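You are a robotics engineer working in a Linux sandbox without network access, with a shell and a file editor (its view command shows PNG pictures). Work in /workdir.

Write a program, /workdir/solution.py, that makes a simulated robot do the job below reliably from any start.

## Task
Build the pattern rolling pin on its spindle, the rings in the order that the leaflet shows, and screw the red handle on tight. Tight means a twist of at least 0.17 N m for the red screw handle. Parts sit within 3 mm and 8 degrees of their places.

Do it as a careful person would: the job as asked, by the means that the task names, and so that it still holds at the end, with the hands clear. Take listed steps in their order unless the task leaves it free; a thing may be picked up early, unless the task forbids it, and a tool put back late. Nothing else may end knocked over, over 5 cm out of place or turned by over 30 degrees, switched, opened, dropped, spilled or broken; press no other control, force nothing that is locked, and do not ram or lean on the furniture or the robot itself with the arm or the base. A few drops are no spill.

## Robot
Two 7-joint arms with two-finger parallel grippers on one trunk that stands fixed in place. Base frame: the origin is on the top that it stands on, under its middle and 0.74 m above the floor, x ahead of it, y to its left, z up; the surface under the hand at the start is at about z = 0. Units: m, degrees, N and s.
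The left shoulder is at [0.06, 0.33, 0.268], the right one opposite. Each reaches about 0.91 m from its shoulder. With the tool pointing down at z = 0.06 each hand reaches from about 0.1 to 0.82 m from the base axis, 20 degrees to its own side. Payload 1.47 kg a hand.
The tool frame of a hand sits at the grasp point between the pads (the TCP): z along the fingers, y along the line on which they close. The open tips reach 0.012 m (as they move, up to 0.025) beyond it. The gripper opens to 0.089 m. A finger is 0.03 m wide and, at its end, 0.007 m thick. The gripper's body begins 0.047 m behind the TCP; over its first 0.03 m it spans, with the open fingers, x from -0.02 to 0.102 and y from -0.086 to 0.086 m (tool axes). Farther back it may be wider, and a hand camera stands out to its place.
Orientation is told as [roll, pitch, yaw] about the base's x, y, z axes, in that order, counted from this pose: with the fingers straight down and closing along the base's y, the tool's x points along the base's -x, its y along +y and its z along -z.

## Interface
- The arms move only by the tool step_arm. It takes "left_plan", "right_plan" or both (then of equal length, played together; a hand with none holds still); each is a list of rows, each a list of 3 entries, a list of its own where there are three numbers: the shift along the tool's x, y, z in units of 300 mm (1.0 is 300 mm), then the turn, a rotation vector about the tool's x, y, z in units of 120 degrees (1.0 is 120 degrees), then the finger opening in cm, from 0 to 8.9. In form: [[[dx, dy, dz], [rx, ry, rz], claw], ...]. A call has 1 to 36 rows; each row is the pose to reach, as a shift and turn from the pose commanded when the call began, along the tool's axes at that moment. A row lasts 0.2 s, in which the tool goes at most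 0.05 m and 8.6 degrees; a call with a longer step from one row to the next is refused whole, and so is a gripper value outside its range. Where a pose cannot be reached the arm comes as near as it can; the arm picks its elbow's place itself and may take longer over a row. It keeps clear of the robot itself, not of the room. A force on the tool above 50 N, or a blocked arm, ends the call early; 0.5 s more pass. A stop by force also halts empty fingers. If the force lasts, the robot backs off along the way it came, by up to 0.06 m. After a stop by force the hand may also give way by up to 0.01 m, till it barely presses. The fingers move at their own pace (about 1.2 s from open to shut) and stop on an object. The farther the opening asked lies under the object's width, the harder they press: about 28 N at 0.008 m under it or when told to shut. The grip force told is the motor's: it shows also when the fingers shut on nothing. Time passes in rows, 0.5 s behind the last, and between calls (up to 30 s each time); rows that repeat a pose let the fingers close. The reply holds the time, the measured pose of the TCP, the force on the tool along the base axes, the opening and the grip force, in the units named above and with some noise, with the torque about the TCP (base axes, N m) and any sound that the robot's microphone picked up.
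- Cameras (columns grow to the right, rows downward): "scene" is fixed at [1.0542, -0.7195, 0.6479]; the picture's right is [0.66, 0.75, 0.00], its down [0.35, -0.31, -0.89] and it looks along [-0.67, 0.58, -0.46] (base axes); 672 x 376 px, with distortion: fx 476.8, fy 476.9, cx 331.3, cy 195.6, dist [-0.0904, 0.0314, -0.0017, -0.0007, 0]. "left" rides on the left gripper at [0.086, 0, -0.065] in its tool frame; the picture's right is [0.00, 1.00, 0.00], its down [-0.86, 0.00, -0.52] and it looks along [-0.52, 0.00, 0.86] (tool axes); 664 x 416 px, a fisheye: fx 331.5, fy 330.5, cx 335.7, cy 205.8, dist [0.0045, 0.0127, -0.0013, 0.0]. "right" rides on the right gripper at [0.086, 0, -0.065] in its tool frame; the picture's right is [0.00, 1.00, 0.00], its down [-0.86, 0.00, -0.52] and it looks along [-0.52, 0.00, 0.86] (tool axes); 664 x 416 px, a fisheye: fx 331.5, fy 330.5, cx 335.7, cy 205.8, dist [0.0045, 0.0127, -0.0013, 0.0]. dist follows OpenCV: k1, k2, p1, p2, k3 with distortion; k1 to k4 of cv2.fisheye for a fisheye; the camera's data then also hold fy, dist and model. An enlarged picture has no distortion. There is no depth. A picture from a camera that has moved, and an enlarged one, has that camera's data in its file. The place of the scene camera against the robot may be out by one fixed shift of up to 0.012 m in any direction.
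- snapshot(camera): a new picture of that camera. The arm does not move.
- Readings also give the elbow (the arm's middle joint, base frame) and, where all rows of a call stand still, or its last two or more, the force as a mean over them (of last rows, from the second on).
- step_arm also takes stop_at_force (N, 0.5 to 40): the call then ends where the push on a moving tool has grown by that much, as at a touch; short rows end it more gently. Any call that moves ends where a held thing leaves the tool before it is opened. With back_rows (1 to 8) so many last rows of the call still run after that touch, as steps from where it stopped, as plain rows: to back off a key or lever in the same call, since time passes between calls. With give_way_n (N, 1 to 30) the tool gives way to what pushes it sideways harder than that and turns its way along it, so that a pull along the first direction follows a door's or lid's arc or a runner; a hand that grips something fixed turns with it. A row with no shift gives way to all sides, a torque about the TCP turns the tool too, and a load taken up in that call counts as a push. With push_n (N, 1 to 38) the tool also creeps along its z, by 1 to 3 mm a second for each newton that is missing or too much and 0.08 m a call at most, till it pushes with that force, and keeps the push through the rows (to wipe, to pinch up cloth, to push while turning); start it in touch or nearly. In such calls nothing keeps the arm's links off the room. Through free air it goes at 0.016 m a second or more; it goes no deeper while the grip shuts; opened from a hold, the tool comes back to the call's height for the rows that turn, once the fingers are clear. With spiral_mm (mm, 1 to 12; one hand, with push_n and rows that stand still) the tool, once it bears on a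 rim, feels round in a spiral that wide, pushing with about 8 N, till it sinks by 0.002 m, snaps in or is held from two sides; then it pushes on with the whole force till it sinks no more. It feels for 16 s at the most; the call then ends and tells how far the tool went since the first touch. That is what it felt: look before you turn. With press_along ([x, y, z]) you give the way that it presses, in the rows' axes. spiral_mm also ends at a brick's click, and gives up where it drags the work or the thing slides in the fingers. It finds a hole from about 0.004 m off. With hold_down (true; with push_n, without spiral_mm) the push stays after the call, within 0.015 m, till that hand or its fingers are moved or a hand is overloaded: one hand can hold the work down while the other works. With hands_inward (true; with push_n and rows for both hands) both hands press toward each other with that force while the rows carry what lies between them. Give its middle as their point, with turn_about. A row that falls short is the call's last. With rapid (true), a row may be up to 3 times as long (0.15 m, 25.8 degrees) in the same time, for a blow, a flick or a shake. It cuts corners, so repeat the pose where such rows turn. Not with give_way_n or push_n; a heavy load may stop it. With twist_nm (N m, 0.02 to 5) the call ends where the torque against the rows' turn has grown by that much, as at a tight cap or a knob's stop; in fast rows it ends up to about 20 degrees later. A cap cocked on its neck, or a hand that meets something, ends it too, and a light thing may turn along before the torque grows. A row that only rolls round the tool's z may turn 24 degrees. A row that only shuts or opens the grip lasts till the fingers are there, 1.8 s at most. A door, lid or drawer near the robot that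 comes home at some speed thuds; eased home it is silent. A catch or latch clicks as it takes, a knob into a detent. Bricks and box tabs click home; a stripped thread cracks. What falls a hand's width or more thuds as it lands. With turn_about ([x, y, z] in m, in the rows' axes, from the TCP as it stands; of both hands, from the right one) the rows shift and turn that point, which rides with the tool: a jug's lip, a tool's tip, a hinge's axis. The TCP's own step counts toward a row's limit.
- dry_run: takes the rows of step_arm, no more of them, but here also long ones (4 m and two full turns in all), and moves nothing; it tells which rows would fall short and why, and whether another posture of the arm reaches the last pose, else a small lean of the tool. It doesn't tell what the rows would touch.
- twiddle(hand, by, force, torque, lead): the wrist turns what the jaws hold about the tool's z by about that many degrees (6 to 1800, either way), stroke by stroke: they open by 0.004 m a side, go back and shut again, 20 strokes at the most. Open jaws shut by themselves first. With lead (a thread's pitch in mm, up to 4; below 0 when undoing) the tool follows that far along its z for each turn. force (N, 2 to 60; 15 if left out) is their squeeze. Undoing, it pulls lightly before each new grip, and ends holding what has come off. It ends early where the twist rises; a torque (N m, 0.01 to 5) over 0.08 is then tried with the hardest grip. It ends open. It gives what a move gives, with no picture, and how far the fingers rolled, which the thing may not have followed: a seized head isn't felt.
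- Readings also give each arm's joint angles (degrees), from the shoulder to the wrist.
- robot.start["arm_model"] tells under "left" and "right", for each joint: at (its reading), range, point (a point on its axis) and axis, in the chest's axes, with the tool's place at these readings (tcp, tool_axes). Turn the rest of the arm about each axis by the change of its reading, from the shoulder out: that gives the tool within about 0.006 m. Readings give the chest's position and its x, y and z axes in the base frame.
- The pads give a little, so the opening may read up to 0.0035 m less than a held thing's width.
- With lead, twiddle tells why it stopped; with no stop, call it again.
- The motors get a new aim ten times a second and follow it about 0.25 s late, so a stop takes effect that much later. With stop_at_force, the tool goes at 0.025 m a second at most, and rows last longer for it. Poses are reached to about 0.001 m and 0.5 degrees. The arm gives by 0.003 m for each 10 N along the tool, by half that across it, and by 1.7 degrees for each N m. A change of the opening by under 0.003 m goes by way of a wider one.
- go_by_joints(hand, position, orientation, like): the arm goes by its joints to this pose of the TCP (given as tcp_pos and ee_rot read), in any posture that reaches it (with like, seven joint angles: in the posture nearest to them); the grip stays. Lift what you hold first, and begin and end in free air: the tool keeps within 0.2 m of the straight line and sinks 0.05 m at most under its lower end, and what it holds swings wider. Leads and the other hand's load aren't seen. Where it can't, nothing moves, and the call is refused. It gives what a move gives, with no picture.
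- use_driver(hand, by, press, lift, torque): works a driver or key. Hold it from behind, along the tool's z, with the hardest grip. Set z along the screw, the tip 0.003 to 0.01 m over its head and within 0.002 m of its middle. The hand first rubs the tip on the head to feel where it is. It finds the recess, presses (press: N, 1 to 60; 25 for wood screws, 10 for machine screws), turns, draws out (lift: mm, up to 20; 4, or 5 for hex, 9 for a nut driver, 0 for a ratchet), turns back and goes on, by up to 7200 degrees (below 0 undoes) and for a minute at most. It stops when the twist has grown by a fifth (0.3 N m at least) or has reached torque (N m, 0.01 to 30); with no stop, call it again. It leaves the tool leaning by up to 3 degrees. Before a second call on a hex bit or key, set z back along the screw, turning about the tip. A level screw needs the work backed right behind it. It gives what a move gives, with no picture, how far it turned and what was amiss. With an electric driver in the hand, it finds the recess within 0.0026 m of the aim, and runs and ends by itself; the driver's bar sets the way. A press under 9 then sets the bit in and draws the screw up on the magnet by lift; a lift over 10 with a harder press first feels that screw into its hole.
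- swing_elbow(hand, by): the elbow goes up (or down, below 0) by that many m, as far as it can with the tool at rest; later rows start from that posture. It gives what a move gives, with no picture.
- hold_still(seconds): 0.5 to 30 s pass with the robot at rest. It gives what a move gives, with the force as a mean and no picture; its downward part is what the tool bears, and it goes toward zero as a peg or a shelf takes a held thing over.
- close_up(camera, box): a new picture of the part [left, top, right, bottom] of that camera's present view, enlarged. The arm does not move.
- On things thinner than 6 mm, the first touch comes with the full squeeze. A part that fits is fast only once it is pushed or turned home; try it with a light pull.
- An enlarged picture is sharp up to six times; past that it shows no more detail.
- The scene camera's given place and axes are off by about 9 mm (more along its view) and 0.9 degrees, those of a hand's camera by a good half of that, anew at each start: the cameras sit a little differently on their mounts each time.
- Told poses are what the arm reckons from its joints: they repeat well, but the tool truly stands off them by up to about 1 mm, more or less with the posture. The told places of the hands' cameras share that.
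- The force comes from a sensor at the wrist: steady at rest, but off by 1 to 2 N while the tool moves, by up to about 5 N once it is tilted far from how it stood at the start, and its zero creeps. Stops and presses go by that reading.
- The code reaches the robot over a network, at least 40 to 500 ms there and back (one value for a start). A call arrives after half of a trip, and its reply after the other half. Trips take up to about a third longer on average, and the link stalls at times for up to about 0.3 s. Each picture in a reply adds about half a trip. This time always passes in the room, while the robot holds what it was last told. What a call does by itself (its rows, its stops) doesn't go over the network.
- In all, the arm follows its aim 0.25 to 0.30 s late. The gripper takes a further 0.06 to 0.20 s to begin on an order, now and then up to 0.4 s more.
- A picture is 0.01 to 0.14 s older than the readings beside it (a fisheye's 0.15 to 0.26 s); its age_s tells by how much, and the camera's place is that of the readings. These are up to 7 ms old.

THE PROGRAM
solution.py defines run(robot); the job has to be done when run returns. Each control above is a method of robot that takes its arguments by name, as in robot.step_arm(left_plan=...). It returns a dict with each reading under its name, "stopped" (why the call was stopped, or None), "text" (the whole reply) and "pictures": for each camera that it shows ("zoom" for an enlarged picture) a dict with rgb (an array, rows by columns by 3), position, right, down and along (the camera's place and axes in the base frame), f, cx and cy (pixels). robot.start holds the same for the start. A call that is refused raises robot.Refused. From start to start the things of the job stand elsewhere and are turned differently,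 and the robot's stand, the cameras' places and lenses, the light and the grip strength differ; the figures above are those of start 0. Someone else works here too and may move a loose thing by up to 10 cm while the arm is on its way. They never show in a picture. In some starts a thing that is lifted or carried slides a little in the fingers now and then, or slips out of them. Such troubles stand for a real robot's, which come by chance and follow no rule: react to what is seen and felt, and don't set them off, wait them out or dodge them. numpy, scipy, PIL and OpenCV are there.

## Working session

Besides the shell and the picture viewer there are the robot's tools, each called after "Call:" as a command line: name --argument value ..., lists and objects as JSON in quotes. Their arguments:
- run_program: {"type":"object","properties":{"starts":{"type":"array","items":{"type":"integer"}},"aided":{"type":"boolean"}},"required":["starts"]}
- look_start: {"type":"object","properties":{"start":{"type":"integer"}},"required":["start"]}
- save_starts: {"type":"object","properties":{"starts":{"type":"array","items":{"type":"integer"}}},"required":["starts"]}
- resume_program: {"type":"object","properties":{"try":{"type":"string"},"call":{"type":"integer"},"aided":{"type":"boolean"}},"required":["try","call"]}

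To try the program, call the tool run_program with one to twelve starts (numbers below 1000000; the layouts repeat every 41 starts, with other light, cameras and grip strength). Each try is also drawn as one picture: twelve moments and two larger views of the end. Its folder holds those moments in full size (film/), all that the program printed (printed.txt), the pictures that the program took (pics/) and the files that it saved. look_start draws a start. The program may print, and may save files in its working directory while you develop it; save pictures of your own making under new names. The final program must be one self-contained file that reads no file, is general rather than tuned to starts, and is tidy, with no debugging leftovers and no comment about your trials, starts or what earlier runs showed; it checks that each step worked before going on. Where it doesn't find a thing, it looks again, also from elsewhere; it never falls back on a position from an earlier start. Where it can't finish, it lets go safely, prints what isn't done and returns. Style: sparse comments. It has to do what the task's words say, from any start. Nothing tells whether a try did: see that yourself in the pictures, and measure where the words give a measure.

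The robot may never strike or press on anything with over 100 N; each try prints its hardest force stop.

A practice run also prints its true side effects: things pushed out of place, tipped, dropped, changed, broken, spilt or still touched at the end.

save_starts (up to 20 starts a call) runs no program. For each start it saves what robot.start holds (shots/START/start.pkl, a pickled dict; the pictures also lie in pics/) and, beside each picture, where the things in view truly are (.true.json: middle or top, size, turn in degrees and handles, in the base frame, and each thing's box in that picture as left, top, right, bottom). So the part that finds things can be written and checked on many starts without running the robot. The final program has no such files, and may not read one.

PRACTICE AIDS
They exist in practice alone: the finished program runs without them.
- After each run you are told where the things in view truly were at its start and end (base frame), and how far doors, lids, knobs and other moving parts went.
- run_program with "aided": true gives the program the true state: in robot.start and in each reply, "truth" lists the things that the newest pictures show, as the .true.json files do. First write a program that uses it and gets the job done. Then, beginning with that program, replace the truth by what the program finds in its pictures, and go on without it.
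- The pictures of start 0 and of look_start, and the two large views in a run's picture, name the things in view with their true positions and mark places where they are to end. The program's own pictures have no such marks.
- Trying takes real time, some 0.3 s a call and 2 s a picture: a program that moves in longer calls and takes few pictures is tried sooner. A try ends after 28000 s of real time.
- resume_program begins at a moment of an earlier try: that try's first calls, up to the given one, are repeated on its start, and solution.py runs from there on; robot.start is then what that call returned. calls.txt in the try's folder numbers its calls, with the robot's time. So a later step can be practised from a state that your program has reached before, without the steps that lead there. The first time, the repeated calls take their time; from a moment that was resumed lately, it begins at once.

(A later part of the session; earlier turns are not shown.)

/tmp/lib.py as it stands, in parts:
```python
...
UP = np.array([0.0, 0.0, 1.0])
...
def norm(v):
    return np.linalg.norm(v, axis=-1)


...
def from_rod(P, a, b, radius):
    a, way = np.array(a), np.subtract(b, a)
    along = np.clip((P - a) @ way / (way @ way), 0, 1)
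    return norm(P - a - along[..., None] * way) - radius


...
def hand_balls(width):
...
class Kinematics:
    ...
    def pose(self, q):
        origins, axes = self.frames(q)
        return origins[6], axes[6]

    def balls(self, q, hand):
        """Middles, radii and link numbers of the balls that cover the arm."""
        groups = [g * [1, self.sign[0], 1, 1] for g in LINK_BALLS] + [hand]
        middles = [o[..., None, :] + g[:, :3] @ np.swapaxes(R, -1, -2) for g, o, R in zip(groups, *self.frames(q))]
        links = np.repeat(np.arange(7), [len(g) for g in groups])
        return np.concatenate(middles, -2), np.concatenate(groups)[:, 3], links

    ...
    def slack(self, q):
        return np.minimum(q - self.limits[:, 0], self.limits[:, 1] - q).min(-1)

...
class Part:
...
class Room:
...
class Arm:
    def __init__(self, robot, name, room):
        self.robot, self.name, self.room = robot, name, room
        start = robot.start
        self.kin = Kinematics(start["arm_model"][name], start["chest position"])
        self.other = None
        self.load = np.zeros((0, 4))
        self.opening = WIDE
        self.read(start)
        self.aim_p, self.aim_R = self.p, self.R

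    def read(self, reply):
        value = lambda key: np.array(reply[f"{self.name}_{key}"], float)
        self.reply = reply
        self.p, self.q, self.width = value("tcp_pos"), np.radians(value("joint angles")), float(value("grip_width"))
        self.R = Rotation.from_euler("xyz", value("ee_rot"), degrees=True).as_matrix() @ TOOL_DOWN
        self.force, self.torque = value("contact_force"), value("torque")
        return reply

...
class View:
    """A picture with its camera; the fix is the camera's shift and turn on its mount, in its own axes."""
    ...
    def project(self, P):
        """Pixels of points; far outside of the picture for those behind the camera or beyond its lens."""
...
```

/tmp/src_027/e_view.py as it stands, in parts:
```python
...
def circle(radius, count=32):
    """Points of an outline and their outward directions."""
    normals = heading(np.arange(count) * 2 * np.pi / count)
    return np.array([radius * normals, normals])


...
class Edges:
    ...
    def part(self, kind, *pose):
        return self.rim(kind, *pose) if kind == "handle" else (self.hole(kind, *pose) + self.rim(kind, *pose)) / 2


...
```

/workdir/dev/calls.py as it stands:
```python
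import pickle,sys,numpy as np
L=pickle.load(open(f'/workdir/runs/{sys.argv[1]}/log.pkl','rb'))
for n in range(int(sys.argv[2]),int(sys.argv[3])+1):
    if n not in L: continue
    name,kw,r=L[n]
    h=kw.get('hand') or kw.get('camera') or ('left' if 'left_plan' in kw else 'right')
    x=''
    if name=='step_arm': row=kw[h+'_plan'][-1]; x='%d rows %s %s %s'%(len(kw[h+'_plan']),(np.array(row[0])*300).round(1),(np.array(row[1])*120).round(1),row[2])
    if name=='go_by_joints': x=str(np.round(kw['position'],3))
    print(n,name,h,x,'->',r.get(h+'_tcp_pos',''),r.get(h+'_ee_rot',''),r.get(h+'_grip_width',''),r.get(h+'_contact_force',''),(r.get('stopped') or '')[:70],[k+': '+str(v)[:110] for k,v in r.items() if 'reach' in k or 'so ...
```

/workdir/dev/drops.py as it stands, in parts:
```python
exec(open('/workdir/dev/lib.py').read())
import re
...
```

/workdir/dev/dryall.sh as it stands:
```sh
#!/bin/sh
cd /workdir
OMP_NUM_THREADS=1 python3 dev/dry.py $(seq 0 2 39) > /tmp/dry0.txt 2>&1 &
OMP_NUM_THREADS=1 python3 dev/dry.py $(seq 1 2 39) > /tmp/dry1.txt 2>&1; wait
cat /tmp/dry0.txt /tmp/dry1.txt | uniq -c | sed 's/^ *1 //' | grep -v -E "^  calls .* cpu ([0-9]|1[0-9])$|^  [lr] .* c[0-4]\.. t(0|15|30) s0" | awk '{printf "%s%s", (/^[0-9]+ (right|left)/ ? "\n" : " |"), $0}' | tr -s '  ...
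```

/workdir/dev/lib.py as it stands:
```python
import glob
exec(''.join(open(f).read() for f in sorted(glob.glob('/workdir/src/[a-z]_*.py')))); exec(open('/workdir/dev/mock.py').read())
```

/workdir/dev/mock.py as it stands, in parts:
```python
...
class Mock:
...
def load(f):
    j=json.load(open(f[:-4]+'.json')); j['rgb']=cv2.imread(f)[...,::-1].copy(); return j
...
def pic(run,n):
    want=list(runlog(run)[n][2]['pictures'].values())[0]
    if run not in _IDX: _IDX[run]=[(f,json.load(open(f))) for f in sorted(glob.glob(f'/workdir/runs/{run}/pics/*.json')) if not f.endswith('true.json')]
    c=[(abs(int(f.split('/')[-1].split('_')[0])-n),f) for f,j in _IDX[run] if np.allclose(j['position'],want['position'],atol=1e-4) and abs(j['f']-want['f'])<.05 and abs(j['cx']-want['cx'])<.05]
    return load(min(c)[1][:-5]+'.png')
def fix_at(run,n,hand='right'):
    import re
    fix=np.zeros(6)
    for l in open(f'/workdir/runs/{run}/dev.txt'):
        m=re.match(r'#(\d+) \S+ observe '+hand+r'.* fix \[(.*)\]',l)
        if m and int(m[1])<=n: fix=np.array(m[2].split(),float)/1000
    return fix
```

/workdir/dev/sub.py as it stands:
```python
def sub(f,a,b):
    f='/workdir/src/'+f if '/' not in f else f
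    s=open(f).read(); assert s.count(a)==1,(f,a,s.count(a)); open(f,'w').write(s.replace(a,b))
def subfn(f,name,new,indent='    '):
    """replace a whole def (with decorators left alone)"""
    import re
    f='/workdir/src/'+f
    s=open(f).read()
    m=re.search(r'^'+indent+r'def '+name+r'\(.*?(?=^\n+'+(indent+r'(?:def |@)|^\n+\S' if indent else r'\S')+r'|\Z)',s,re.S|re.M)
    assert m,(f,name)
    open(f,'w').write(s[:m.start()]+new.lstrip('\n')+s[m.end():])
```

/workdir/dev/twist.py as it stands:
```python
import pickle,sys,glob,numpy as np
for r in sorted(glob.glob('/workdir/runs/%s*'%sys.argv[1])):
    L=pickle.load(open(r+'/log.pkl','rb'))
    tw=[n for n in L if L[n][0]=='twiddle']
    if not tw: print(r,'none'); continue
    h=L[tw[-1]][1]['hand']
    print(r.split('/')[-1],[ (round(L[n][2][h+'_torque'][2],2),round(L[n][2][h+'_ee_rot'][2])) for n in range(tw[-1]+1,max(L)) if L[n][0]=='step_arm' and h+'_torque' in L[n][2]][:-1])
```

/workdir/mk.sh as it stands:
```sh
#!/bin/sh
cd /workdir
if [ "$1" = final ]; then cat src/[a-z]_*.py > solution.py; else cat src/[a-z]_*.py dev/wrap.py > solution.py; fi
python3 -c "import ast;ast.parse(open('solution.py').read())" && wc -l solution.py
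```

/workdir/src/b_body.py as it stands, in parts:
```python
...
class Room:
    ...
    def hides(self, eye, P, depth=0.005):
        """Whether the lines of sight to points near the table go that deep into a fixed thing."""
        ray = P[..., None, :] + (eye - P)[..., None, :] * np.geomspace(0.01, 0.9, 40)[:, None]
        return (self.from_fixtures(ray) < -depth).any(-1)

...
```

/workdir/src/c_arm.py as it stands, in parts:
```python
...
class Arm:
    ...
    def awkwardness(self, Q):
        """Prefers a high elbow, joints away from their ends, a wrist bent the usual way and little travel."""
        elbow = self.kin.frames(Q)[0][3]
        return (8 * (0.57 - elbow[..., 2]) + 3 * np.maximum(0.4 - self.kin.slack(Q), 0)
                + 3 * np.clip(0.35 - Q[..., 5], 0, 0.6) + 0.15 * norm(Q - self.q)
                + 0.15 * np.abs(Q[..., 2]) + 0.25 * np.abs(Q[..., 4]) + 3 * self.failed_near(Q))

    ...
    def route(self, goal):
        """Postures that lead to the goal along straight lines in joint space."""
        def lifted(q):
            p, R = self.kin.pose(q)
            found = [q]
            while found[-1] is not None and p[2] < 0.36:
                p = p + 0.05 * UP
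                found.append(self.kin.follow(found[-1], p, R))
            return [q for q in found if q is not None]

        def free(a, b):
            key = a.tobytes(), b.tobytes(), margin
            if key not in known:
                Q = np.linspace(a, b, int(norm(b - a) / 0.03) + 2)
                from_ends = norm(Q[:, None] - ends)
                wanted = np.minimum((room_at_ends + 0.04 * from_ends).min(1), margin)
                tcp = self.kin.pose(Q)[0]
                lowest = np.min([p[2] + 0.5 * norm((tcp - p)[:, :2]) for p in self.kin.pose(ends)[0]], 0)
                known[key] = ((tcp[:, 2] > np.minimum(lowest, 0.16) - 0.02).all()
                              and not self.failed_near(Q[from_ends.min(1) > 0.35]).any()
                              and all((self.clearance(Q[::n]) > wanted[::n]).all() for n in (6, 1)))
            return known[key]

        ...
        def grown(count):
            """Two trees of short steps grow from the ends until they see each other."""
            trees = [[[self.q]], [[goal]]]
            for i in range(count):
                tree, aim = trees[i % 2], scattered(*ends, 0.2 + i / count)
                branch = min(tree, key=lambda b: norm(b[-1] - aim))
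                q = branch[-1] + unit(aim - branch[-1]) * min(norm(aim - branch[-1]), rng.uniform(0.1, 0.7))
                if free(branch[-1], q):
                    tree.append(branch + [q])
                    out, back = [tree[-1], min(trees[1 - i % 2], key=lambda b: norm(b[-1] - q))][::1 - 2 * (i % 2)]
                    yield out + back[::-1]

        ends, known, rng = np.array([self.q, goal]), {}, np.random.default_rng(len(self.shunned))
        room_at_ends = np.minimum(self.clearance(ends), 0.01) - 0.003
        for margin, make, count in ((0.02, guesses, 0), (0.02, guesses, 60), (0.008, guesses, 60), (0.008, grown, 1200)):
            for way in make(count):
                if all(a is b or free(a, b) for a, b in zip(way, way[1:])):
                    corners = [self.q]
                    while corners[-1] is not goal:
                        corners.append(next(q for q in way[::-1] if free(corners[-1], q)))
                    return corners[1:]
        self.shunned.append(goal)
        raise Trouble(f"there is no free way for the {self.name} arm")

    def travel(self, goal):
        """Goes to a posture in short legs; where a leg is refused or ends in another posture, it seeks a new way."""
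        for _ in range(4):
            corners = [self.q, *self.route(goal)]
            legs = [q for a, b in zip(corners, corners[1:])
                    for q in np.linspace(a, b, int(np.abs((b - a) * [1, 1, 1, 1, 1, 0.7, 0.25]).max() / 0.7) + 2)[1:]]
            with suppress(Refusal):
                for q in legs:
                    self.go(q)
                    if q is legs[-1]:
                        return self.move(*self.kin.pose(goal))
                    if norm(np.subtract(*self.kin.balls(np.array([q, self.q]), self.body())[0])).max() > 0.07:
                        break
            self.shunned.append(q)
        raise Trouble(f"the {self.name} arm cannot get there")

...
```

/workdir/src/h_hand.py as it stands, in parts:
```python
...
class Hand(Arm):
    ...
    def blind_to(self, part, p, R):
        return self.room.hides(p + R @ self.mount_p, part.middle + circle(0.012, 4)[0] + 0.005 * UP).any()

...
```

```bash
cd /workdir; python3 dev/twist.py 031 | cut -c1-200; for s in 1316 1425 1520 1100; do echo == $s; grep -n -B3 -A4 "grasp TROUBLE" runs/031_start$s/dev.txt | cut -c1-170; done
```

```text
031_start1055 [(0.01, -122), (0.1, -122), (0.33, -122), (0.0, -118), (0.02, -118), (0.03, -118)]
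031_start1100 [(0.02, -122), (0.02, -122), (0.04, -123), (0.13, -124), (0.28, -124), (0.01, -121), (0.02, -121), (0.02, -121)]
031_start1186 [(0.02, 139), (0.04, 140), (0.27, 139), (0.02, 143), (0.01, 143), (0.01, 143)]
031_start1197 [(-0.01, 138), (0.08, 138), (0.24, 138), (-0.02, 142), (-0.01, 142), (-0.01, 142)]
031_start1258 [(0.0, 142), (0.11, 142), (0.31, 142), (-0.02, 145), (-0.01, 145), (-0.01, 145)]
031_start1306 [(0.0, 150), (0.01, 150), (0.03, 150), (0.18, 149), (0.22, 148), (0.3, 147), (0.0, 151), (0.0, 151), (0.0, 151)]
031_start1316 [(0.01, -136), (0.02, -136), (0.12, -137), (0.25, -137), (0.41, -138), (0.0, -135), (0.01, -135), (0.02, -134)]
031_start1368 [(-0.01, 153), (-0.01, 153), (-0.01, 152), (0.1, 151), (0.25, 150), (-0.03, 155), (-0.01, 154), (-0.01, 154)]
031_start1425 [(0.0, 149), (0.0, 149), (0.02, 148), (0.02, 147), (0.09, 146), (0.21, 146), (0.3, 144), (-0.02, 148), (-0.01, 148), (0.0, 148)]
031_start1509 [(0.01, -128), (0.03, -128), (0.18, -128), (0.37, -129), (-0.01, -125), (0.0, -125), (0.0, -125)]
031_start1520 [(-0.01, -129), (0.07, -129), (0.23, -129), (-0.02, -125), (-0.01, -125), (-0.01, -125)]
031_start1611 [(0.0, 148), (-0.01, 148), (-0.01, 147), (0.0, 146), (0.04, 145), (0.17, 144), (0.25, 144), (-0.01, 148), (-0.01, 148), (-0.01, 148)]
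== 1316
14-#55 80s stack green ('0.0760', '')
15-#55 80s GRASP right spacer [ 0.4536 -0.1834] cost 0.5 [104.   0.] 0.0 [ 27.   4.  -6. 138.   1.  38.  96.]
16-#60 87s observe right [ 0.45 -0.18  0.09] seen 2 known 10 worst 0.0  fix [-3.4  0.5 -5.9  4.7 -4.  -1. ]
17:#63 94s grasp TROUBLE the fingers did not get it
18-#65 97s GRASP right spacer [0.4394 0.0501] cost 0.8 [156.   0.] 0.0 [ 45.  23.   0. 112.  -0.  45.  69.]
19-#71 107s observe right [0.44 0.05 0.09] seen 3 known 10 worst 0.0  fix [-2.8  0.7 -5.8  5.3 -5.6  0.4]
20-#79 122s hold spacer moved [-0.3  0.3  0. ] [0.  0.  0.9] 
21-#81 129s lowered to 0.1642 level 0.0945 [ 0.5002 -0.0704]
== 1425
52-#196 366s stack blue ('0.1615', '')
53-#196 366s GRASP right spacer [ 0.6812 -0.0968] cost 1.6 [144.   0.] 0.0 [21. 47.  0. 72. -0. 61. 57.]
54-#202 375s observe right [ 0.68 -0.1   0.09] seen 2 known 4 worst 0.0  fix [ 2.4  3.7  9.1 -2.8 -0.4  0.4]
55:#205 383s grasp TROUBLE the fingers did not get it
56-#211 390s observe right [ 0.58 -0.2   0.46] seen 4 known 4 worst 0.0  fix [ 2.3  3.7  9.1 -2.8 -0.1  0.1]
57-#211 390s GRASP right spacer [ 0.6822 -0.0022] cost 2.0 [157.   0.] 0.0 [27. 59.  1. 50. -1. 71. 51.]
58-#216 401s observe right [ 0.68 -0.    0.09] seen 2 known 4 worst 0.0  fix [ 2.3  3.7  9.1 -2.8 -0.3  0.1]
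59-#224 416s hold spacer moved [-0.7 -0.5 -0. ] [-0.  -0.   0.1] 
== 1520
13-#54 78s stack green ('0.0760', '')
14-#54 78s GRASP right spacer [ 0.5904 -0.2917] cost 0.8 [96.  0.] 0.0 [  6.  22.  -2. 113.   1.  45.  87.]
15-#58 85s observe right [ 0.59 -0.29  0.09] seen 1 known 10 worst 0.0  fix [ 4.4 -2.   3.7 -3.3  4.5  2.7]
16:#61 92s grasp TROUBLE the fingers did not get it
17-#63 95s GRASP right spacer [0.3318 0.0645] cost 0.9 [194.   0.] 0.0 [ 54.  14.   2. 125.  -1.  41.  42.]
18-#69 106s observe right [0.33 0.06 0.09] seen 1 known 9 worst 0.0  fix [ 4.1 -1.9  3.8 -3.   5.2  2.3]
19-#77 120s hold spacer moved [-0.8  0.  -0. ] [ 0.   0.  -2.3] 
20-#79 128s lowered to 0.1636 level 0.0945 [ 0.3993 -0.0701]
== 1100
37-#146 203s stack red ('0.1328', '')
38-#146 203s GRASP right spacer [0.0885 0.0232] cost 2.6 [45. 30.] 0.0 [  44.   13.   33.  128.   10.   67. -153.]
39-#151 209s observe right [0.09 0.02 0.09] seen 0 known 6 worst 0.0  fix [ 3.6  1.7  7.1 -1.9  0.8  2.9]
40:#151 209s grasp TROUBLE it is no longer where it was
41-#151 209s GRASP left spacer [0.0952 0.4279] cost 2.8 [76. 50.] 0.0 [   0.  -29.  -79.  156.  -18.   84. -156.]
42-#154 218s park right [  21.  -25.  -45.  100.   -0.  120. -153.]
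43-#160 227s observe left [0.1  0.44 0.09] seen 2 known 5 worst 0.0  fix [-1.5  2.3  0.3 -1.1 -0.3  0.6]
44-#174 251s    step_arm {'stopped': "stopped in row 7 (left hand): the force on the tool changed by as much as was asked; the commanded pose now lies on the row's line, 
--
57-#223 324s GRASP right spacer [0.0895 0.0232] cost 2.8 [42. 30.] 0.0 [  26.   16.   51.  129.    6.   65. -147.]
58-#224 327s    like off [ 26.  -0. -26.   0.   0.  -0.  -0.]
59-#229 333s observe right [0.09 0.02 0.09] seen 0 known 4 worst 0.0  fix [ 3.5  1.5  7.2 -2.3  1.   2.4]
60:#229 333s grasp TROUBLE it is no longer where it was
61-#234 337s observe right [0.1  0.   0.46] seen 4 known 4 worst 0.0  fix [ 3.5  1.5  7.2 -2.3  1.   2.4]
62-#234 337s GRASP left spacer [0.0893 0.0244] cost 2.9 [40. 30.] 0.0 [  72.  -21.    0.  167.   55.   35. -114.]
63-#237 342s park right [  40.  -25.  -45.   70.    0.  120. -106.]
64-#245 355s observe left [0.09 0.03 0.09] seen 1 known 4 worst 0.0  fix [-1.9  2.2  0.5 -1.1 -0.1  1.6]
```

```bash
cd /workdir && for s in 1316 1520; do grep "GRASP.*spacer" runs/031_start$s/dev.txt | cut -c1-70; done; python3 dev/calls.py 031_start1316 59 64; python3 dev/calls.py 031_start1520 58 62;  python3 dev/calls.py 031_start1100 148 152; cat /tmp/v.py; python3 /tmp/v.py 031_start1100:151 031_start1100:229
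```

```text
#55 80s GRASP right spacer [ 0.4536 -0.1834] cost 0.5 [104.   0.] 0.0 
#65 97s GRASP right spacer [0.4394 0.0501] cost 0.8 [156.   0.] 0.0 [ 
#118 191s GRASP right spacer [ 0.3984 -0.1133] cost 1.1 [156.   0.] 0.
#154 254s GRASP right spacer [ 0.79   -0.1723] cost 2.3 [187.  15.] 0.
#171 286s GRASP right spacer [ 0.65 -0.12] cost 1.2 [200.   0.] 0.0 [1
#208 348s GRASP right spacer [ 0.741  -0.0194] cost 2.3 [210.  15.] 0.
#224 378s GRASP right spacer [ 0.65 -0.12] cost 1.2 [200.   0.] 0.0 [1
#54 78s GRASP right spacer [ 0.5904 -0.2917] cost 0.8 [96.  0.] 0.0 [ 
#63 95s GRASP right spacer [0.3318 0.0645] cost 0.9 [194.   0.] 0.0 [ 
#116 192s GRASP right spacer [ 0.3084 -0.0095] cost 1.0 [1. 0.] 0.0 [ 
#153 256s GRASP right spacer [0.5259 0.0944] cost 2.0 [92.  0.] 0.0 [ 
#197 334s GRASP right spacer [ 0.5675 -0.3469] cost 0.7 [181.   0.] 0.
59 step_arm right 1 rows [0. 0. 0.] [0. 0. 0.] 6.0 -> [0.4536, -0.1832, 0.0854] [0.1, -0.1, 103.8] 0.0605 [0.0, 0.1, 0.4]  
60 snapshot right  ->      
61 step_arm right 1 rows [-0.  -0.3 -0. ] [ 0. -0. -0.] 5.4 -> [0.4536, -0.1832, 0.0854] [0.1, -0.1, 103.8] 0.0544 [0.0, 0.1, 0.3]  
62 step_arm right 7 rows [ 0.  0. 60.] [0. 0. 0.] 5.4 -> [0.4541, -0.1835, 0.0258] [0.1, -0.1, 103.8] 0.0544 [0.1, -0.1, 0.3]  
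63 step_arm right 2 rows [0. 0. 0.] [0. 0. 0.] 2.4 -> [0.4541, -0.1835, 0.0257] [0.1, -0.1, 103.8] 0.0245 [0.0, 0.0, 0.3]  
64 step_arm right 2 rows [0. 0. 0.] [0. 0. 0.] 4.25 -> [0.4541, -0.1835, 0.0256] [0.1, -0.1, 103.8] 0.0425 [0.0, -0.1, 0.2]  
58 snapshot right  ->      
59 step_arm right 1 rows [-0.1  0.1  0. ] [-0.  0.  0.] 5.4 -> [0.5904, -0.2917, 0.0852] [0.2, -0.1, 96.3] 0.0536 [0.3, 0.0, 0.2]  
60 step_arm right 7 rows [ 0.  0. 60.] [0. 0. 0.] 5.4 -> [0.5902, -0.2916, 0.025] [0.3, -0.1, 96.3] 0.0536 [0.1, -0.1, 0.3]  
61 step_arm right 2 rows [0. 0. 0.] [0. 0. 0.] 2.4 -> [0.5902, -0.2917, 0.0251] [0.2, -0.1, 96.3] 0.0237 [0.1, 0.0, 0.3]  
62 step_arm right 2 rows [0. 0. 0.] [0. 0. 0.] 4.17 -> [0.5902, -0.2917, 0.0252] [0.2, -0.1, 96.3] 0.0416 [0.3, -0.1, 0.3]  
148 go_by_joints right [0.09  0.025 0.09 ] -> [0.09, 0.0246, 0.0903] [-0.2, 30.0, 45.1] 0.0721 [0.3, 0.3, 0.1]  
149 step_arm right 1 rows [0. 0. 0.] [0. 0. 0.] 7.24 -> [0.0901, 0.0247, 0.0905] [-0.1, 29.8, 45.0] 0.0721 [0.4, 0.2, 0.4]  
150 step_arm right 1 rows [0. 0. 0.] [0. 0. 0.] 6.0 -> [0.0901, 0.0247, 0.0905] [-0.1, 29.8, 45.0] 0.0598 [0.3, 0.1, 0.2]  
151 snapshot right  ->      
152 go_by_joints right [ 0.366 -0.156  0.277] -> [0.365, -0.156, 0.2765] [-4.8, 21.5, -2.2] 0.0598 [0.3, 0.2, 0.1]  
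exec(open('dev/lib.py').read())
out=[]
for a in sys.argv[1:]:
    run,n=a.split(':');n=int(n)
    v=View(pic(run,n),fix_at(run,n)); out.append(cv2.resize(bgr(v.picture['rgb']),(664,416)))
while len(out)%2: out.append(out[0]*0)
cv2.imwrite('pics/m.png',np.vstack([np.hstack(out[i:i+2]) for i in range(0,len(out),2)]))
```

View /workdir/pics/m.png

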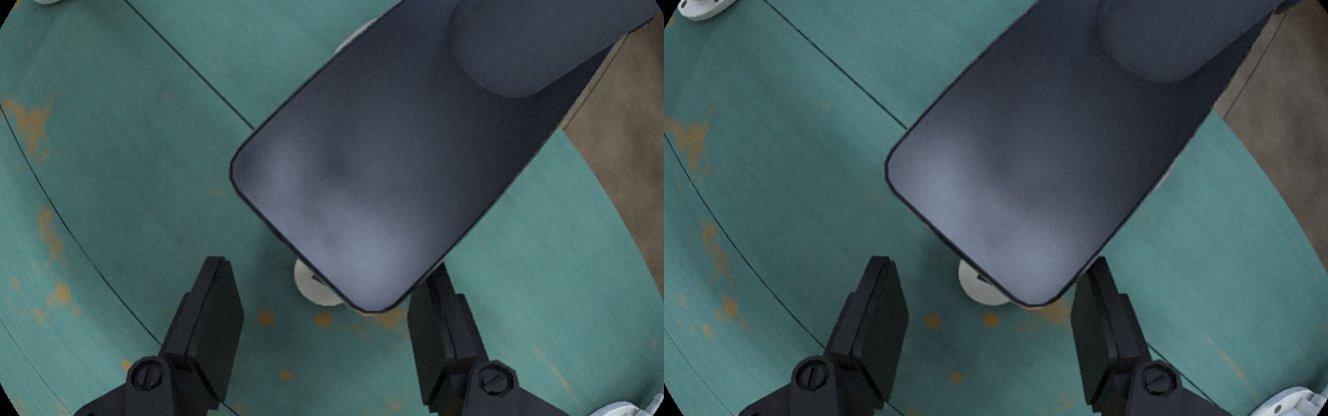

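```bash
cd /workdir && cat > /tmp/t.py <<'E'
exec(open('dev/lib.py').read())
room=Room(); room.shoulders=[np.array([.06,s*.33,.268]) for s in (1,-1)]
for n in (151,229):
    v=View(pic('031_start1100',n),fix_at('031_start1100',n)); part=Part('spacer',(0.089,0.024))
    P=part.middle+circle(0.012,4)[0]+0.005*UP
    print(v.eye,[room.hides(v.eye,P,d).astype(int) for d in (0.005,0.002,0,-0.002)])
    box=np.array([(x,y,0.097) for x in (0.073,) for y in (-.027,.027)]); print(v.project(box))
E
python3 /tmp/t.py
```

```text
[ 0.0585 -0.0016  0.1818] [array([0, 0, 0, 0]), array([0, 0, 1, 0]), array([0, 0, 1, 0]), array([0, 1, 1, 1])]
[[229.2972 169.0188]
 [372.8202 311.2193]]
[0.0584 0.0007 0.1813] [array([0, 0, 0, 0]), array([0, 0, 1, 0]), array([0, 0, 1, 0]), array([0, 1, 1, 1])]
[[221.2393 171.4502]
 [372.6551 307.1088]]
```

```bash
cd /workdir && python3 - <<'E'
exec(open('dev/sub.py').read())
sub('src/h_hand.py','part.middle + circle(0.012, 4)[0] + 0.005 * UP).any()','part.middle + circle(0.012, 6)[0] + 0.005 * UP, 0).any()')
E
./mk.sh; sh dev/dryall.sh; grep -h -E "TROUBLE|REFUSED|like off" runs/031*/dev.txt | cut -c1-140
```

```text
1843 solution.py
10 right [0.23 0.2 ] | l spacer [0.01 0.09] c5.7 t30 s0.0 q5/6 [-150. -16.]
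30 right [0.23 0.15] | r brown [0.12 0.23] c3.7 t50 s0.0 q5/6 [117. 26.]
34 right [0.23 0.15] | l spacer [0.1 0.43] c3.1 t50 s0.0 q5/6 [-21. 85.] | r spacer [0.09 0.02] c5.1 t30 s0.0 q5/6 [16. 65.]
38 right [0.18 0.05] | r spacer [ 0.09 -0.01] c5.6 t30 s0.0 q5/6 [40. 47.]
#29 41s    like off [-21.   0.  21.  -0.   0.   0.   0.]
#188 324s park TROUBLE there is no free way for the left arm
#29 31s    like off [ 22.  -0. -22.  -0.   1.   0.  -1.]
#30 34s    like off [ 42.  -0. -42.   0.  -0.  -0.   0.]
#135 187s REFUSED go_by_joints it found no way there; nothing moved [ 95. -13. -15. 129.  77.  11. -98.]
#151 209s grasp TROUBLE it is no longer where it was
#224 327s    like off [ 26.  -0. -26.   0.   0.  -0.  -0.]
#229 333s grasp TROUBLE it is no longer where it was
#301 447s REFUSED go_by_joints it found no way there; nothing moved [  36.  -27.  -47.   91.   37.   77. -159.]
#304 456s    like off [-127.   82.  163.  -36.   95.  -69.  236.]
#148 202s REFUSED go_by_joints it found no way there; nothing moved [ 70. -29. -34. 116.  64.  15. -58.]
#229 320s REFUSED go_by_joints it found no way there; nothing moved [ 81. -24. -19. 140.  77.  10. -94.]
#229 316s grasp TROUBLE it is no longer where it was
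#121 164s    like off [ -0.  11.   0.  11.  -0. -22.   0.]
#121 164s offer TROUBLE it slipped out of the fingers
#121 164s thread TROUBLE it slipped out of the fingers
#63 94s grasp TROUBLE the fingers did not get it
#31 47s    like off [ 22.   1. -22.  -0.  -1.   0.   0.]
#185 346s REFUSED go_by_joints it found no way there; nothing moved [ 68. -22. -26. 137.  75.   9.  93.]
#205 383s grasp TROUBLE the fingers did not get it
#61 92s grasp TROUBLE the fingers did not get it
#31 32s    like off [ 22.   0. -22.   0.  -1.  -0.   0.]
```

```bash
cd /workdir && grep -n -E "^#(29[0-9]|30[0-9]|31[0-9]) " runs/031_start1100/dev.txt | cut -c1-200; python3 - <<'E'
import pickle,numpy as np
L=pickle.load(open('/workdir/runs/031_start1100/log.pkl','rb'))
for n in range(292,318):
    name,kw,r=L[n]
    if name=='go_by_joints': print(n,kw['hand'],np.round(kw['position'],2),np.round(kw['like']),np.round(r[kw['hand']+'_joint angles']),r['clock'])
    else: print(n,name)
E
```

```text
76:#293 433s hold brown moved [-0.3 -0.8 -0.3] [ 0.  -0.  -1.1] 
77:#295 439s lowered to 0.1883 level 0.1885 [0.2298 0.15  ]
78:#298 442s stack brown ('0.1893', '')
79:#298 442s GRASP left disc [0.1862 0.4796] cost 3.4 [219.   0.] 0.0 [  25.  -23.  -61.  155.  149.  -41. -150.]
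80:#301 447s park right [  21.  -25.   -1.   70.   -1.   90. -130.]
81:#301 447s REFUSED go_by_joints it found no way there; nothing moved [  36.  -27.  -47.   91.   37.   77. -159.]
82:#304 456s    like off [-127.   82.  163.  -36.   95.  -69.  236.]
83:#313 469s observe left [0.19 0.48 0.08] seen 1 known 2 worst 0.0  fix [-2.2  2.4  0.9 -1.  -0.   1.7]
292 step_arm
293 close_up
294 step_arm
295 step_arm
296 step_arm
297 step_arm
298 close_up
299 right [0.4  0.01 0.53] [  41.   -9.    5.   85.   -0.   82. -130.] [  41.   -9.    5.   85.   -0.   82. -131.] 445.1
300 right [ 0.38 -0.21  0.73] [  20.  -25.    0.   70.    0.   90. -130.] [  21.  -25.   -1.   70.   -0.   90. -130.] 446.3
301 step_arm
302 left [0.43 0.39 0.61] [  38.  -26.  -46.   80.   18.   99. -161.] [  38.  -26.  -46.   80.   18.   99. -161.] 448.7
303 left [0.49 0.38 0.64] [  36.  -27.  -47.   91.   37.   77. -159.] [  36.  -27.  -47.   90.   36.   77. -159.] 450.0
304 left [0.57 0.51 0.61] [  30.  -28.  -48.  111.   75.   34. -156.] [-97.  54. 115.  76. 170. -35.  80.] 456.0
305 left [0.62 0.38 0.31] [-74.  37.  81.  91. 166. -39.  34.] [-74.  37.  83.  91. 164. -39.  36.] 457.8
306 left [0.52 0.41 0.18] [-51.  20.  48. 106. 162. -42. -11.] [-51.  20.  49. 106. 161. -42. -11.] 459.7
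307 left [0.4  0.49 0.19] [-27.   3.  15. 122. 158. -46. -57.] [-29.   2.  17. 122. 158. -46. -58.] 461.6
308 left [0.28 0.53 0.2 ] [  -4.  -14.  -18.  137.  154.  -49. -103.] [  -2.  -14.  -19.  137.  153.  -49. -102.] 463.4
309 left [0.19 0.48 0.13] [  19.  -31.  -51.  152.  150.  -53. -149.] [  21.  -33.  -52.  153.  148.  -54. -147.] 465.1
310 left [0.19 0.48 0.08] [  25.  -23.  -61.  155.  149.  -41. -150.] [  27.  -25.  -62.  156.  146.  -42. -147.] 466.3
311 step_arm
312 step_arm
313 snapshot
314 step_arm
315 step_arm
316 step_arm
317 step_arm
```

```bash
cd /workdir && cat > dev/legs.py <<'E'
exec(open('/workdir/dev/lib.py').read())
import glob,re
st=Mock(0).start; K={h:Kinematics(st['arm_model'][h],st['chest position']) for h in('left','right')}
rows=[]
for r in sorted(glob.glob('/workdir/runs/0[23]*')):
    try: L=pickle.load(open(r+'/log.pkl','rb'))
    except Exception: continue
    ref={}
    for l in open(r+'/dev.txt'):
        m=re.match(r'#(\d+) \S+ REFUSED go_by_joints (.*) \[(.*)\]',l)
        if m: ref.setdefault(int(m[1]),[]).append(np.array(m[3].split(),float))
    q={}
    for n in sorted(L):
        name,kw,rep=L[n]
        if name=='go_by_joints' and kw['hand'] in q:
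            h=kw['hand']
            for like in ref.get(n-1,[]): rows.append((r[-14:],n,h,q[h],like,None,2))
            got=np.array(rep[h+'_joint angles']); b=hand_balls(.05)
            off=norm(np.subtract(*K[h].balls(np.radians([got,kw['like']]),b)[0])).max()
            rows.append((r[-14:],n,h,q[h],np.array(kw['like']),got,int(off>.07)))
        for h in K:
            if h+'_joint angles' in rep: q[h]=np.array(rep[h+'_joint angles'])
F=[]
for run,n,h,a,b,got,bad in rows:
    Q=np.radians(np.linspace(a,b,21)); p,R=K[h].pose(Q)
    dev=from_rod(p,p[0],p[-1]+1e-9,0).max(); sink=min(p[0,2],p[-1,2])-p[:,2].min()
    ang=[np.degrees(Rotation.from_matrix(R[0].T@R[-1]).magnitude())]
    lean=np.degrees(np.arccos(-R[:,2,2].clip(-1,1)))
    F.append((bad,dev,sink,norm(p[-1]-p[0]),ang[0],lean.max()-max(lean[0],lean[-1]),lean[-1],abs(b-a).max(),np.degrees(K[h].slack(Q[-1]))))
F=np.array(F); pickle.dump((rows,F),open('/tmp/legs.pkl','wb'))
print(len(F),Counter(F[:,0]))
print('dev sink len ang leanextra leanend dq slack')
print('ok pct',np.percentile(F[F[:,0]==0],[50,90,99,100],axis=0).round(3)[:,1:])
for (run,n,h,a,b,got,bad),f in zip(rows,F):
    if bad: print(bad,run[-12:],n,h[0],' '.join('%d'%v for v in a),'>',' '.join('%d'%v for v in b),'|',' '.join('%.2f'%v for v in f[1:4]),' '.join('%d'%v for v in f[4:]))
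E
python3 dev/legs.py > /tmp/legs.txt; head -6 /tmp/legs.txt; grep "^1 " /tmp/legs.txt | tail -28;  grep "^2 " /tmp/legs.txt | tail -22
```

```text
6183 Counter({np.float64(0.0): 5832, np.float64(2.0): 305, np.float64(1.0): 46})
dev sink len ang leanextra leanend dq slack
ok pct [[  0.009   0.      0.156  25.863   0.      3.686  30.664  59.953]
 [  0.029   0.      0.296  80.148   0.201  42.507  63.195  82.975]
 [  0.065   0.003   0.488 120.286   2.008  93.611 116.6    90.176]
 [  0.365   0.021   0.705 179.96   68.398 177.56  211.081  91.992]]
1 /027_start10 278 r 97 -52 45 101 -41 68 121 > 86 -72 41 99 -24 60 99 | 0.01 0.00 0.11 15 0 102 21 43
1 /027_start10 279 r 98 -60 47 97 -43 69 111 > 74 -92 37 96 -7 52 77 | 0.02 0.00 0.14 23 0 119 36 23
1 /027_start28 36 r 86 -31 1 137 -36 100 -54 > 115 -55 3 111 -33 107 -64 | 0.04 0.00 0.27 51 0 36 28 59
1 /027_start28 55 r 92 -2 -8 110 0 72 -59 > 62 -11 3 119 0 71 -105 | 0.01 0.00 0.14 27 0 0 45 61
1 /027_start35 159 r 64 18 1 118 0 42 -14 > 64 7 1 107 0 65 -14 | 0.01 0.00 0.15 0 0 0 22 73
1 /028_start15 319 r 14 21 1 114 0 44 53 > 13 10 1 102 0 66 53 | 0.01 0.00 0.15 0 0 0 22 78
1 /028_start30 108 r 48 35 20 94 -14 52 -101 > 73 7 -2 81 0 90 -69 | 0.02 0.00 0.32 36 3 0 37 84
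1 /028_start33 498 r 55 -36 73 122 2 56 49 > 81 -59 46 110 6 66 -4 | 0.03 0.00 0.31 55 0 57 53 56
1 /028_start33 499 r 97 -46 45 110 -13 66 10 > 77 -74 34 130 5 76 -5 | 0.01 0.00 0.21 27 0 49 28 41
1 /028_start38 383 r 73 -40 -3 105 9 67 -41 > 82 -65 -12 86 14 63 38 | 0.04 0.00 0.41 92 0 98 79 50
1 /028_start38 384 r 26 -44 -32 81 77 97 12 > 88 -73 -6 77 6 69 51 | 0.05 0.01 0.14 10 0 107 71 42
1 /029_start25 228 l 92 -22 -43 69 3 120 139 > 96 -57 -9 68 -3 107 131 | 0.03 0.00 0.28 61 0 60 34 43
1 /029_start25 239 l 95 -27 45 70 3 119 136 > 86 -63 24 81 1 111 99 | 0.01 0.00 0.16 31 0 50 36 52
1 /029_start25 240 l 119 -46 36 79 -23 117 126 > 99 -72 19 86 -11 110 94 | 0.01 0.00 0.11 10 0 60 31 43
1 /029_start25 241 l 122 -61 32 84 -29 118 113 > 100 -80 17 88 -14 111 88 | 0.01 0.00 0.05 5 0 66 25 35
1 /029_start25 242 l 120 -70 31 86 -29 119 105 > 78 -98 3 92 0 103 62 | 0.01 0.00 0.08 17 0 82 42 17
1 /029_start25 243 l 3 -42 -73 81 67 155 -5 > 44 -75 2 97 -3 101 63 | 0.07 0.02 0.19 45 0 57 76 40
1 /029_start25 351 r 37 -23 -44 69 1 120 19 > -1 -25 -47 85 30 85 19 | 0.02 0.00 0.19 54 0 55 39 88
1 /029_start25 352 r -53 -13 -17 83 52 97 8 > -40 -27 -50 101 58 50 19 | 0.04 0.00 0.36 69 0 86 47 79
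1 /029_start28 36 r 86 -31 1 137 -36 100 -55 > 115 -55 3 111 -33 107 -64 | 0.04 0.00 0.27 51 0 36 28 59
1 /029_start28 211 l 79 -25 45 70 0 120 -92 > 70 -49 47 84 -8 118 -63 | 0.00 0.00 0.07 51 0 43 29 59
1 /029_start28 212 l 8 11 174 78 -43 143 -13 > 61 -73 49 98 -16 117 -33 | 0.18 0.13 0.07 53 9 65 125 42
1 /029_start28 213 l 142 -8 38 88 -40 155 33 > 33 -58 33 101 -15 110 0 | 0.03 0.00 0.22 60 0 46 108 57
1 s/029_start4 670 l -76 -31 -74 61 13 102 -98 > -58 -55 -76 60 11 104 -102 | 0.01 0.00 0.07 28 0 70 24 60
1 s/029_start4 671 l -25 -23 -171 55 70 129 -127 > -52 -44 -44 38 21 102 -100 | 0.11 0.00 0.37 42 0 85 127 41
1 030_start420 245 l 84 -66 -19 128 115 28 93 > 99 -80 -9 125 95 80 94 | 0.07 0.00 0.40 77 4 109 52 35
1 31_start1100 304 l 36 -27 -46 90 36 76 -158 > 30 -28 -48 111 74 33 -155 | 0.03 0.00 0.16 58 0 91 42 19
1 31_start1306 121 r 19 20 0 115 0 43 -32 > 19 9 0 104 0 66 -32 | 0.01 0.00 0.15 0 0 0 22 76
2 /029_start35 208 l 73 32 7 36 -2 98 -11 > 84 34 4 34 -2 97 -3 | 0.00 0.00 0.09 2 0 15 10 37
2 /029_start35 208 l 73 32 7 36 -2 98 -11 > 84 34 4 34 -2 97 -3 | 0.00 0.00 0.09 2 0 15 10 37
2 /029_start35 209 l 78 33 8 34 -4 98 -6 > 84 34 4 34 -2 97 -3 | 0.00 0.00 0.04 1 0 15 6 37
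2 /029_start35 210 l 80 33 8 34 -4 97 -4 > 84 34 4 34 -2 97 -3 | 0.00 0.00 0.02 1 0 15 4 37
2 /029_start35 210 l 80 33 8 34 -4 97 -4 > 84 34 4 34 -2 97 -3 | 0.00 0.00 0.02 1 0 15 4 37
2 /029_start35 210 l 80 33 8 34 -4 97 -4 > 82 34 6 35 -3 98 -4 | 0.00 0.00 0.01 0 0 13 2 37
2 /029_start35 211 r 0 -25 -44 100 0 120 -68 > 82 34 6 35 -3 98 -4 | 0.30 0.00 0.85 62 0 13 82 37
2 /029_start35 567 r 28 -24 25 127 -88 -14 5 > 39 -25 11 113 -55 -2 12 | 0.02 0.00 0.24 49 0 92 33 68
2 s/029_start4 442 l -57 -32 -56 34 -16 125 -93 > -35 -50 -29 26 -10 97 -43 | 0.04 0.00 0.18 69 0 98 50 29
2 s/029_start4 721 l -64 -45 -44 56 -8 120 36 > -33 -65 -11 31 -15 104 41 | 0.06 0.00 0.21 68 0 105 33 34
2 s/029_start4 722 l -48 -55 -27 43 -11 112 38 > -33 -65 -11 31 -15 104 41 | 0.02 0.00 0.13 35 0 105 16 34
2 s/029_start4 940 l -20 -16 11 55 0 131 -158 > -1 -54 -1 38 -4 154 -155 | 0.05 0.00 0.39 32 0 41 37 20
2 s/029_start4 965 l 54 -24 62 71 22 107 -54 > 21 -36 67 66 19 106 -63 | 0.01 0.00 0.17 27 0 25 33 69
2 s/029_start4 966 l 37 -29 66 68 19 106 -58 > 21 -36 67 66 19 106 -63 | 0.00 0.00 0.08 13 0 25 16 69
2 030_start205 159 r 66 -25 -37 143 113 -21 -1 > 55 -21 -23 135 75 10 -8 | 0.03 0.00 0.22 59 0 64 38 46
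2 030_start312 121 r 113 -22 -32 140 114 -20 97 > 101 -13 -24 127 75 11 110 | 0.02 0.00 0.20 39 0 63 39 54
2 030_start420 234 l 25 -34 -28 162 75 -7 103 > 45 -34 -41 157 110 -30 100 | 0.01 0.00 0.08 32 0 35 34 24
2 31_start1100 136 r 112 -22 -26 143 115 -20 -96 > 95 -13 -15 129 77 11 -98 | 0.02 0.00 0.19 47 0 62 38 52
2 31_start1100 302 l 41 -25 -45 70 0 120 -162 > 36 -27 -47 91 37 77 -159 | 0.02 0.00 0.17 46 0 64 43 15
2 31_start1186 149 r 68 -37 -50 113 93 -15 -63 > 70 -29 -34 116 64 15 -58 | 0.04 0.00 0.34 57 5 86 30 65
2 31_start1186 230 r 89 -28 -31 148 113 -21 -105 > 81 -24 -19 140 77 10 -94 | 0.03 0.00 0.21 43 0 62 36 41
2 31_start1425 186 r 78 -26 -34 145 114 -21 90 > 68 -22 -26 137 75 9 93 | 0.02 0.00 0.18 46 0 63 39 44
```

```bash
cd /workdir && cat > /tmp/t.py <<'E'
import pickle,numpy as np
rows,F=pickle.load(open('/tmp/legs.pkl','rb'))
A=np.array([r[3] for r in rows]);B=np.array([r[4] for r in rows])
dq=np.abs((B-A)*[1,1,1,1,1,.7,.25]).max(1); lean=F[:,6]
wild=np.array([r[5] is not None and np.abs(r[5]-r[4]).max()>75 for r in rows])
print('lean\\dq: n/refused/off/wild')
for l0,l1 in ((0,15),(15,35),(35,55),(55,80),(80,181)):
    print(l0,l1,[ '%d/%d/%d/%d'%(m.sum(),(F[m,0]==2).sum(),(F[m,0]==1).sum(),wild[m].sum()) for d0,d1 in ((0,12),(12,21),(21,30),(30,41),(41,400)) for m in [(lean>=l0)&(lean<l1)&(dq>=d0)&(dq<d1)]])
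print('q2')
for l0,l1 in ((-120,-60),(-60,-45),(-45,-35),(-35,-20),(-20,0),(0,120)):
    print(l0,l1,[ '%d/%d/%d/%d'%(m.sum(),(F[m,0]==2).sum(),(F[m,0]==1).sum(),wild[m].sum()) for d0,d1 in ((0,12),(12,21),(21,30),(30,41),(41,400)) for m in [(B[:,1]>=l0)&(B[:,1]<l1)&(dq>=d0)&(dq<d1)]])
for r,w in zip(rows,wild):
    if w: print(r[0],r[1],r[2],r[3].round(),r[4].round(),r[5].round())
E
python3 /tmp/t.py
```

```text
lean\dq: n/refused/off/wild
0 15 ['584/28/0/0', '852/3/3/0', '1631/6/2/0', '993/4/0/0', '34/1/2/0']
15 35 ['261/161/0/0', '160/27/0/0', '466/8/0/0', '360/15/1/0', '12/0/0/0']
35 55 ['20/4/0/0', '70/2/1/0', '201/3/9/5', '239/5/2/1', '12/0/1/0']
55 80 ['3/0/0/0', '52/1/0/0', '33/4/5/1', '77/20/3/0', '10/2/2/1']
80 181 ['5/0/0/0', '9/1/2/0', '28/3/3/0', '59/4/6/3', '12/3/4/2']
q2
-120 -60 ['32/23/0/0', '17/3/3/0', '28/5/8/1', '19/5/4/0', '12/4/5/2']
-60 -45 ['30/16/0/0', '30/3/0/0', '76/2/9/5', '56/4/4/2', '8/0/1/0']
-45 -35 ['39/15/0/0', '35/3/0/0', '104/1/0/0', '81/3/0/0', '10/0/1/1']
-35 -20 ['97/27/0/0', '165/4/0/0', '421/3/0/0', '468/16/4/2', '12/0/0/0']
-20 0 ['151/3/0/0', '379/1/0/0', '815/1/1/0', '565/11/0/0', '18/1/2/0']
0 120 ['524/109/0/0', '517/20/3/0', '915/12/1/0', '539/9/0/0', '20/1/0/0']
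ns/020_start28 43 right [120. -45.   5. 131. -38. 113. -71.] [100. -69.  -8. 109. -27.  90. -87.] [  25.  -58.   -8.  108.   30.   92. -138.]
uns/024_start8 493 right [ 68. -14.   7.  97.  -2.  83.  15.] [ 70. -53.  -7.  97.   4.  97.  -2.] [-42. -47.   0.  89.  64. 142. -58.]
ns/025_start28 35 right [ 90. -32.  -1. 137. -37. 101. -54.] [116. -56.   3. 111. -34. 108. -64.] [ 73. -31.  13.  87. 165. -94.  94.]
ns/025_start34 350 left [  62.  -49.    4.   77.  115.   93. -155.] [  47.  -46.  -11.   99.  129.   38. -151.] [-16. -18.   3.  83. -34. -72.  59.]
ns/027_start28 36 right [ 87. -32.   1. 138. -36. 100. -55.] [116. -56.   3. 111. -33. 108. -64.] [ 80. -30.  12.  88. 161. -95.  98.]
ns/029_start25 242 left [120. -71.  31.  86. -29. 119. 105.] [ 78. -99.   4.  92.   1. 104.  63.] [  4. -43. -73.  82.  68. 156.  -5.]
ns/029_start25 352 right [-54. -13. -17.  84.  52.  98.   8.] [-41. -28. -50. 102.  59.  50.  19.] [  36.  -28. -132.   50. -124.  -69. -149.]
ns/029_start28 36 right [ 87. -31.   1. 138. -36. 100. -55.] [116. -56.   3. 111. -33. 108. -65.] [ 75. -30.  13.  87. 163. -94.  96.]
ns/029_start28 211 left [ 80. -25.  45.  70.   0. 120. -92.] [ 71. -49.  47.  84.  -8. 119. -63.] [  9.  12. 174.  78. -43. 144. -14.]
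ns/029_start28 212 left [  9.  12. 174.  78. -43. 144. -14.] [ 62. -74.  49.  99. -16. 118. -34.] [142.  -8.  39.  88. -40. 156.  34.]
uns/029_start4 670 left [-77. -31. -74.  62.  13. 102. -99.] [ -59.  -55.  -77.   61.   11.  105. -102.] [ -26.  -24. -171.   55.   70.  129. -127.]
uns/029_start4 671 left [ -26.  -24. -171.   55.   70.  129. -127.] [ -52.  -44.  -44.   39.   22.  103. -100.] [ -37.  -30. -130.   51.   53.  120. -118.]
/031_start1100 304 left [  36.  -27.  -47.   90.   36.   77. -159.] [  30.  -28.  -48.  111.   75.   34. -156.] [-97.  54. 115.  76. 170. -35.  80.]
```

```bash
cd /workdir && python3 - <<'E'
exec(open('dev/sub.py').read())
sub('src/c_arm.py','''            key = a.tobytes(), b.tobytes(), margin
''','''            if min(a[1], b[1]) < min(-back, ends[:, 1].min()):
                return False
            key = a.tobytes(), b.tobytes(), margin
''')
sub('src/c_arm.py','''        for margin, make, count in ((0.02, guesses, 0), (0.02, guesses, 60), (0.008, guesses, 60), (0.008, grown, 1200)):
''','''        for margin, back, make, count in ((0.02, 0.75, guesses, 0), (0.02, 0.75, guesses, 60), (0.008, 0.75, guesses, 60),
                                          (0.008, 0.75, grown, 400), (0.008, np.pi, grown, 1200)):
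''')
sub('src/c_arm.py','''                    out, back = [tree[-1], min(trees[1 - i % 2], key=lambda b: norm(b[-1] - q))][::1 - 2 * (i % 2)]
                    yield out + back[::-1]
''','''                    out, home = [tree[-1], min(trees[1 - i % 2], key=lambda b: norm(b[-1] - q))][::1 - 2 * (i % 2)]
                    yield out + home[::-1]
''')
sub('src/c_arm.py','''        """Postures that lead to the goal along straight lines in joint space."""''','''        """Postures that lead to the goal along straight lines in joint space, the upper arm leaning back little."""''')
sub('src/c_arm.py','''            legs = [q for a, b in zip(corners, corners[1:])
                    for q in np.linspace(a, b, int(np.abs((b - a) * [1, 1, 1, 1, 1, 0.7, 0.25]).max() / 0.7) + 2)[1:]]
''','''            legs = [q for a, b in zip(corners, corners[1:]) for q in self.legs(a, b)]
''')
sub('src/c_arm.py','''    def travel(self, goal):
''','''    def legs(self, a, b):
        """Postures on the line from a to b; they lie closer where the tool leans far."""
        stride = 0.7 if self.kin.pose(np.linspace(a, b, 7))[1][:, 2, 2].max() < -0.65 else 0.35
        return np.linspace(a, b, int(np.abs((b - a) * [1, 1, 1, 1, 1, 0.7, 0.25]).max() / stride) + 2)[1:]

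    def travel(self, goal):
''')
sub('src/c_arm.py','''        return (8 * (0.57 - elbow[..., 2]) + 3 * np.maximum(0.4 - self.kin.slack(Q), 0)
''','''        return (8 * (0.57 - elbow[..., 2]) + 3 * np.maximum(0.4 - self.kin.slack(Q), 0) + 2 * (Q[..., 1] < -0.75)
''')
E
./mk.sh; sh dev/dryall.sh; (OMP_NUM_THREADS=1 python3 dev/roam.py 4 28 1 6 10 15 > /tmp/r0.txt 2>&1 & OMP_NUM_THREADS=1 python3 dev/roam.py 0 3 22 25 30 33 > /tmp/r1.txt 2>&1; wait); cat /tmp/r0.txt /tmp/r1.txt
```

```text
1850 solution.py
10 right [0.23 0.2 ] | r spacer [0.01 0.09] c5.7 t30 s0.0 q5/6 [ 55. 105.] |The spacer part: there is no free way for the right arm.
20 right [0.23 0.2 ] | calls 298 cpu 21
30 right [0.23 0.15] | r brown [0.12 0.23] c3.7 t50 s0.0 q5/6 [117. 26.] | calls 249 cpu 26
34 right [0.23 0.15] | l spacer [0.1 0.43] c3.1 t50 s0.0 q5/6 [-21. 85.] | r spacer [0.09 0.02] c5.1 t30 s0.0 q5/6 [16. 65.]
38 right [0.18 0.05] | r spacer [ 0.09 -0.01] c5.6 t30 s0.0 q5/6 [40. 47.]
4 wall [0. 1.] parks 8 far [] tight 0 calls 91 cpu 11 []
28 wall [1. 0.] parks 13 far [] tight 1 calls 118 cpu 14 []
1 wall [0. 1.] parks 12 far [] tight 0 calls 99 cpu 14 []
6 wall [0. 1.] parks 8 far [] tight 0 calls 91 cpu 12 []
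10 wall [1. 0.] parks 13 far [] tight 0 calls 98 cpu 12 []
15 wall [0. 1.] parks 9 far [] tight 2 calls 94 cpu 13 []
0 wall [0. 1.] parks 8 far [] tight 0 calls 90 cpu 11 []
3 wall [0. 1.] parks 10 far [] tight 0 calls 89 cpu 12 []
22 wall [0. 1.] parks 8 far [] tight 0 calls 93 cpu 12 []
25 wall [1. 0.] parks 11 far [] tight 1 calls 99 cpu 13 []
30 wall [1. 0.] parks 8 far [] tight 0 calls 86 cpu 12 []
33 wall [0. 1.] parks 10 far [] tight 0 calls 102 cpu 15 []
```

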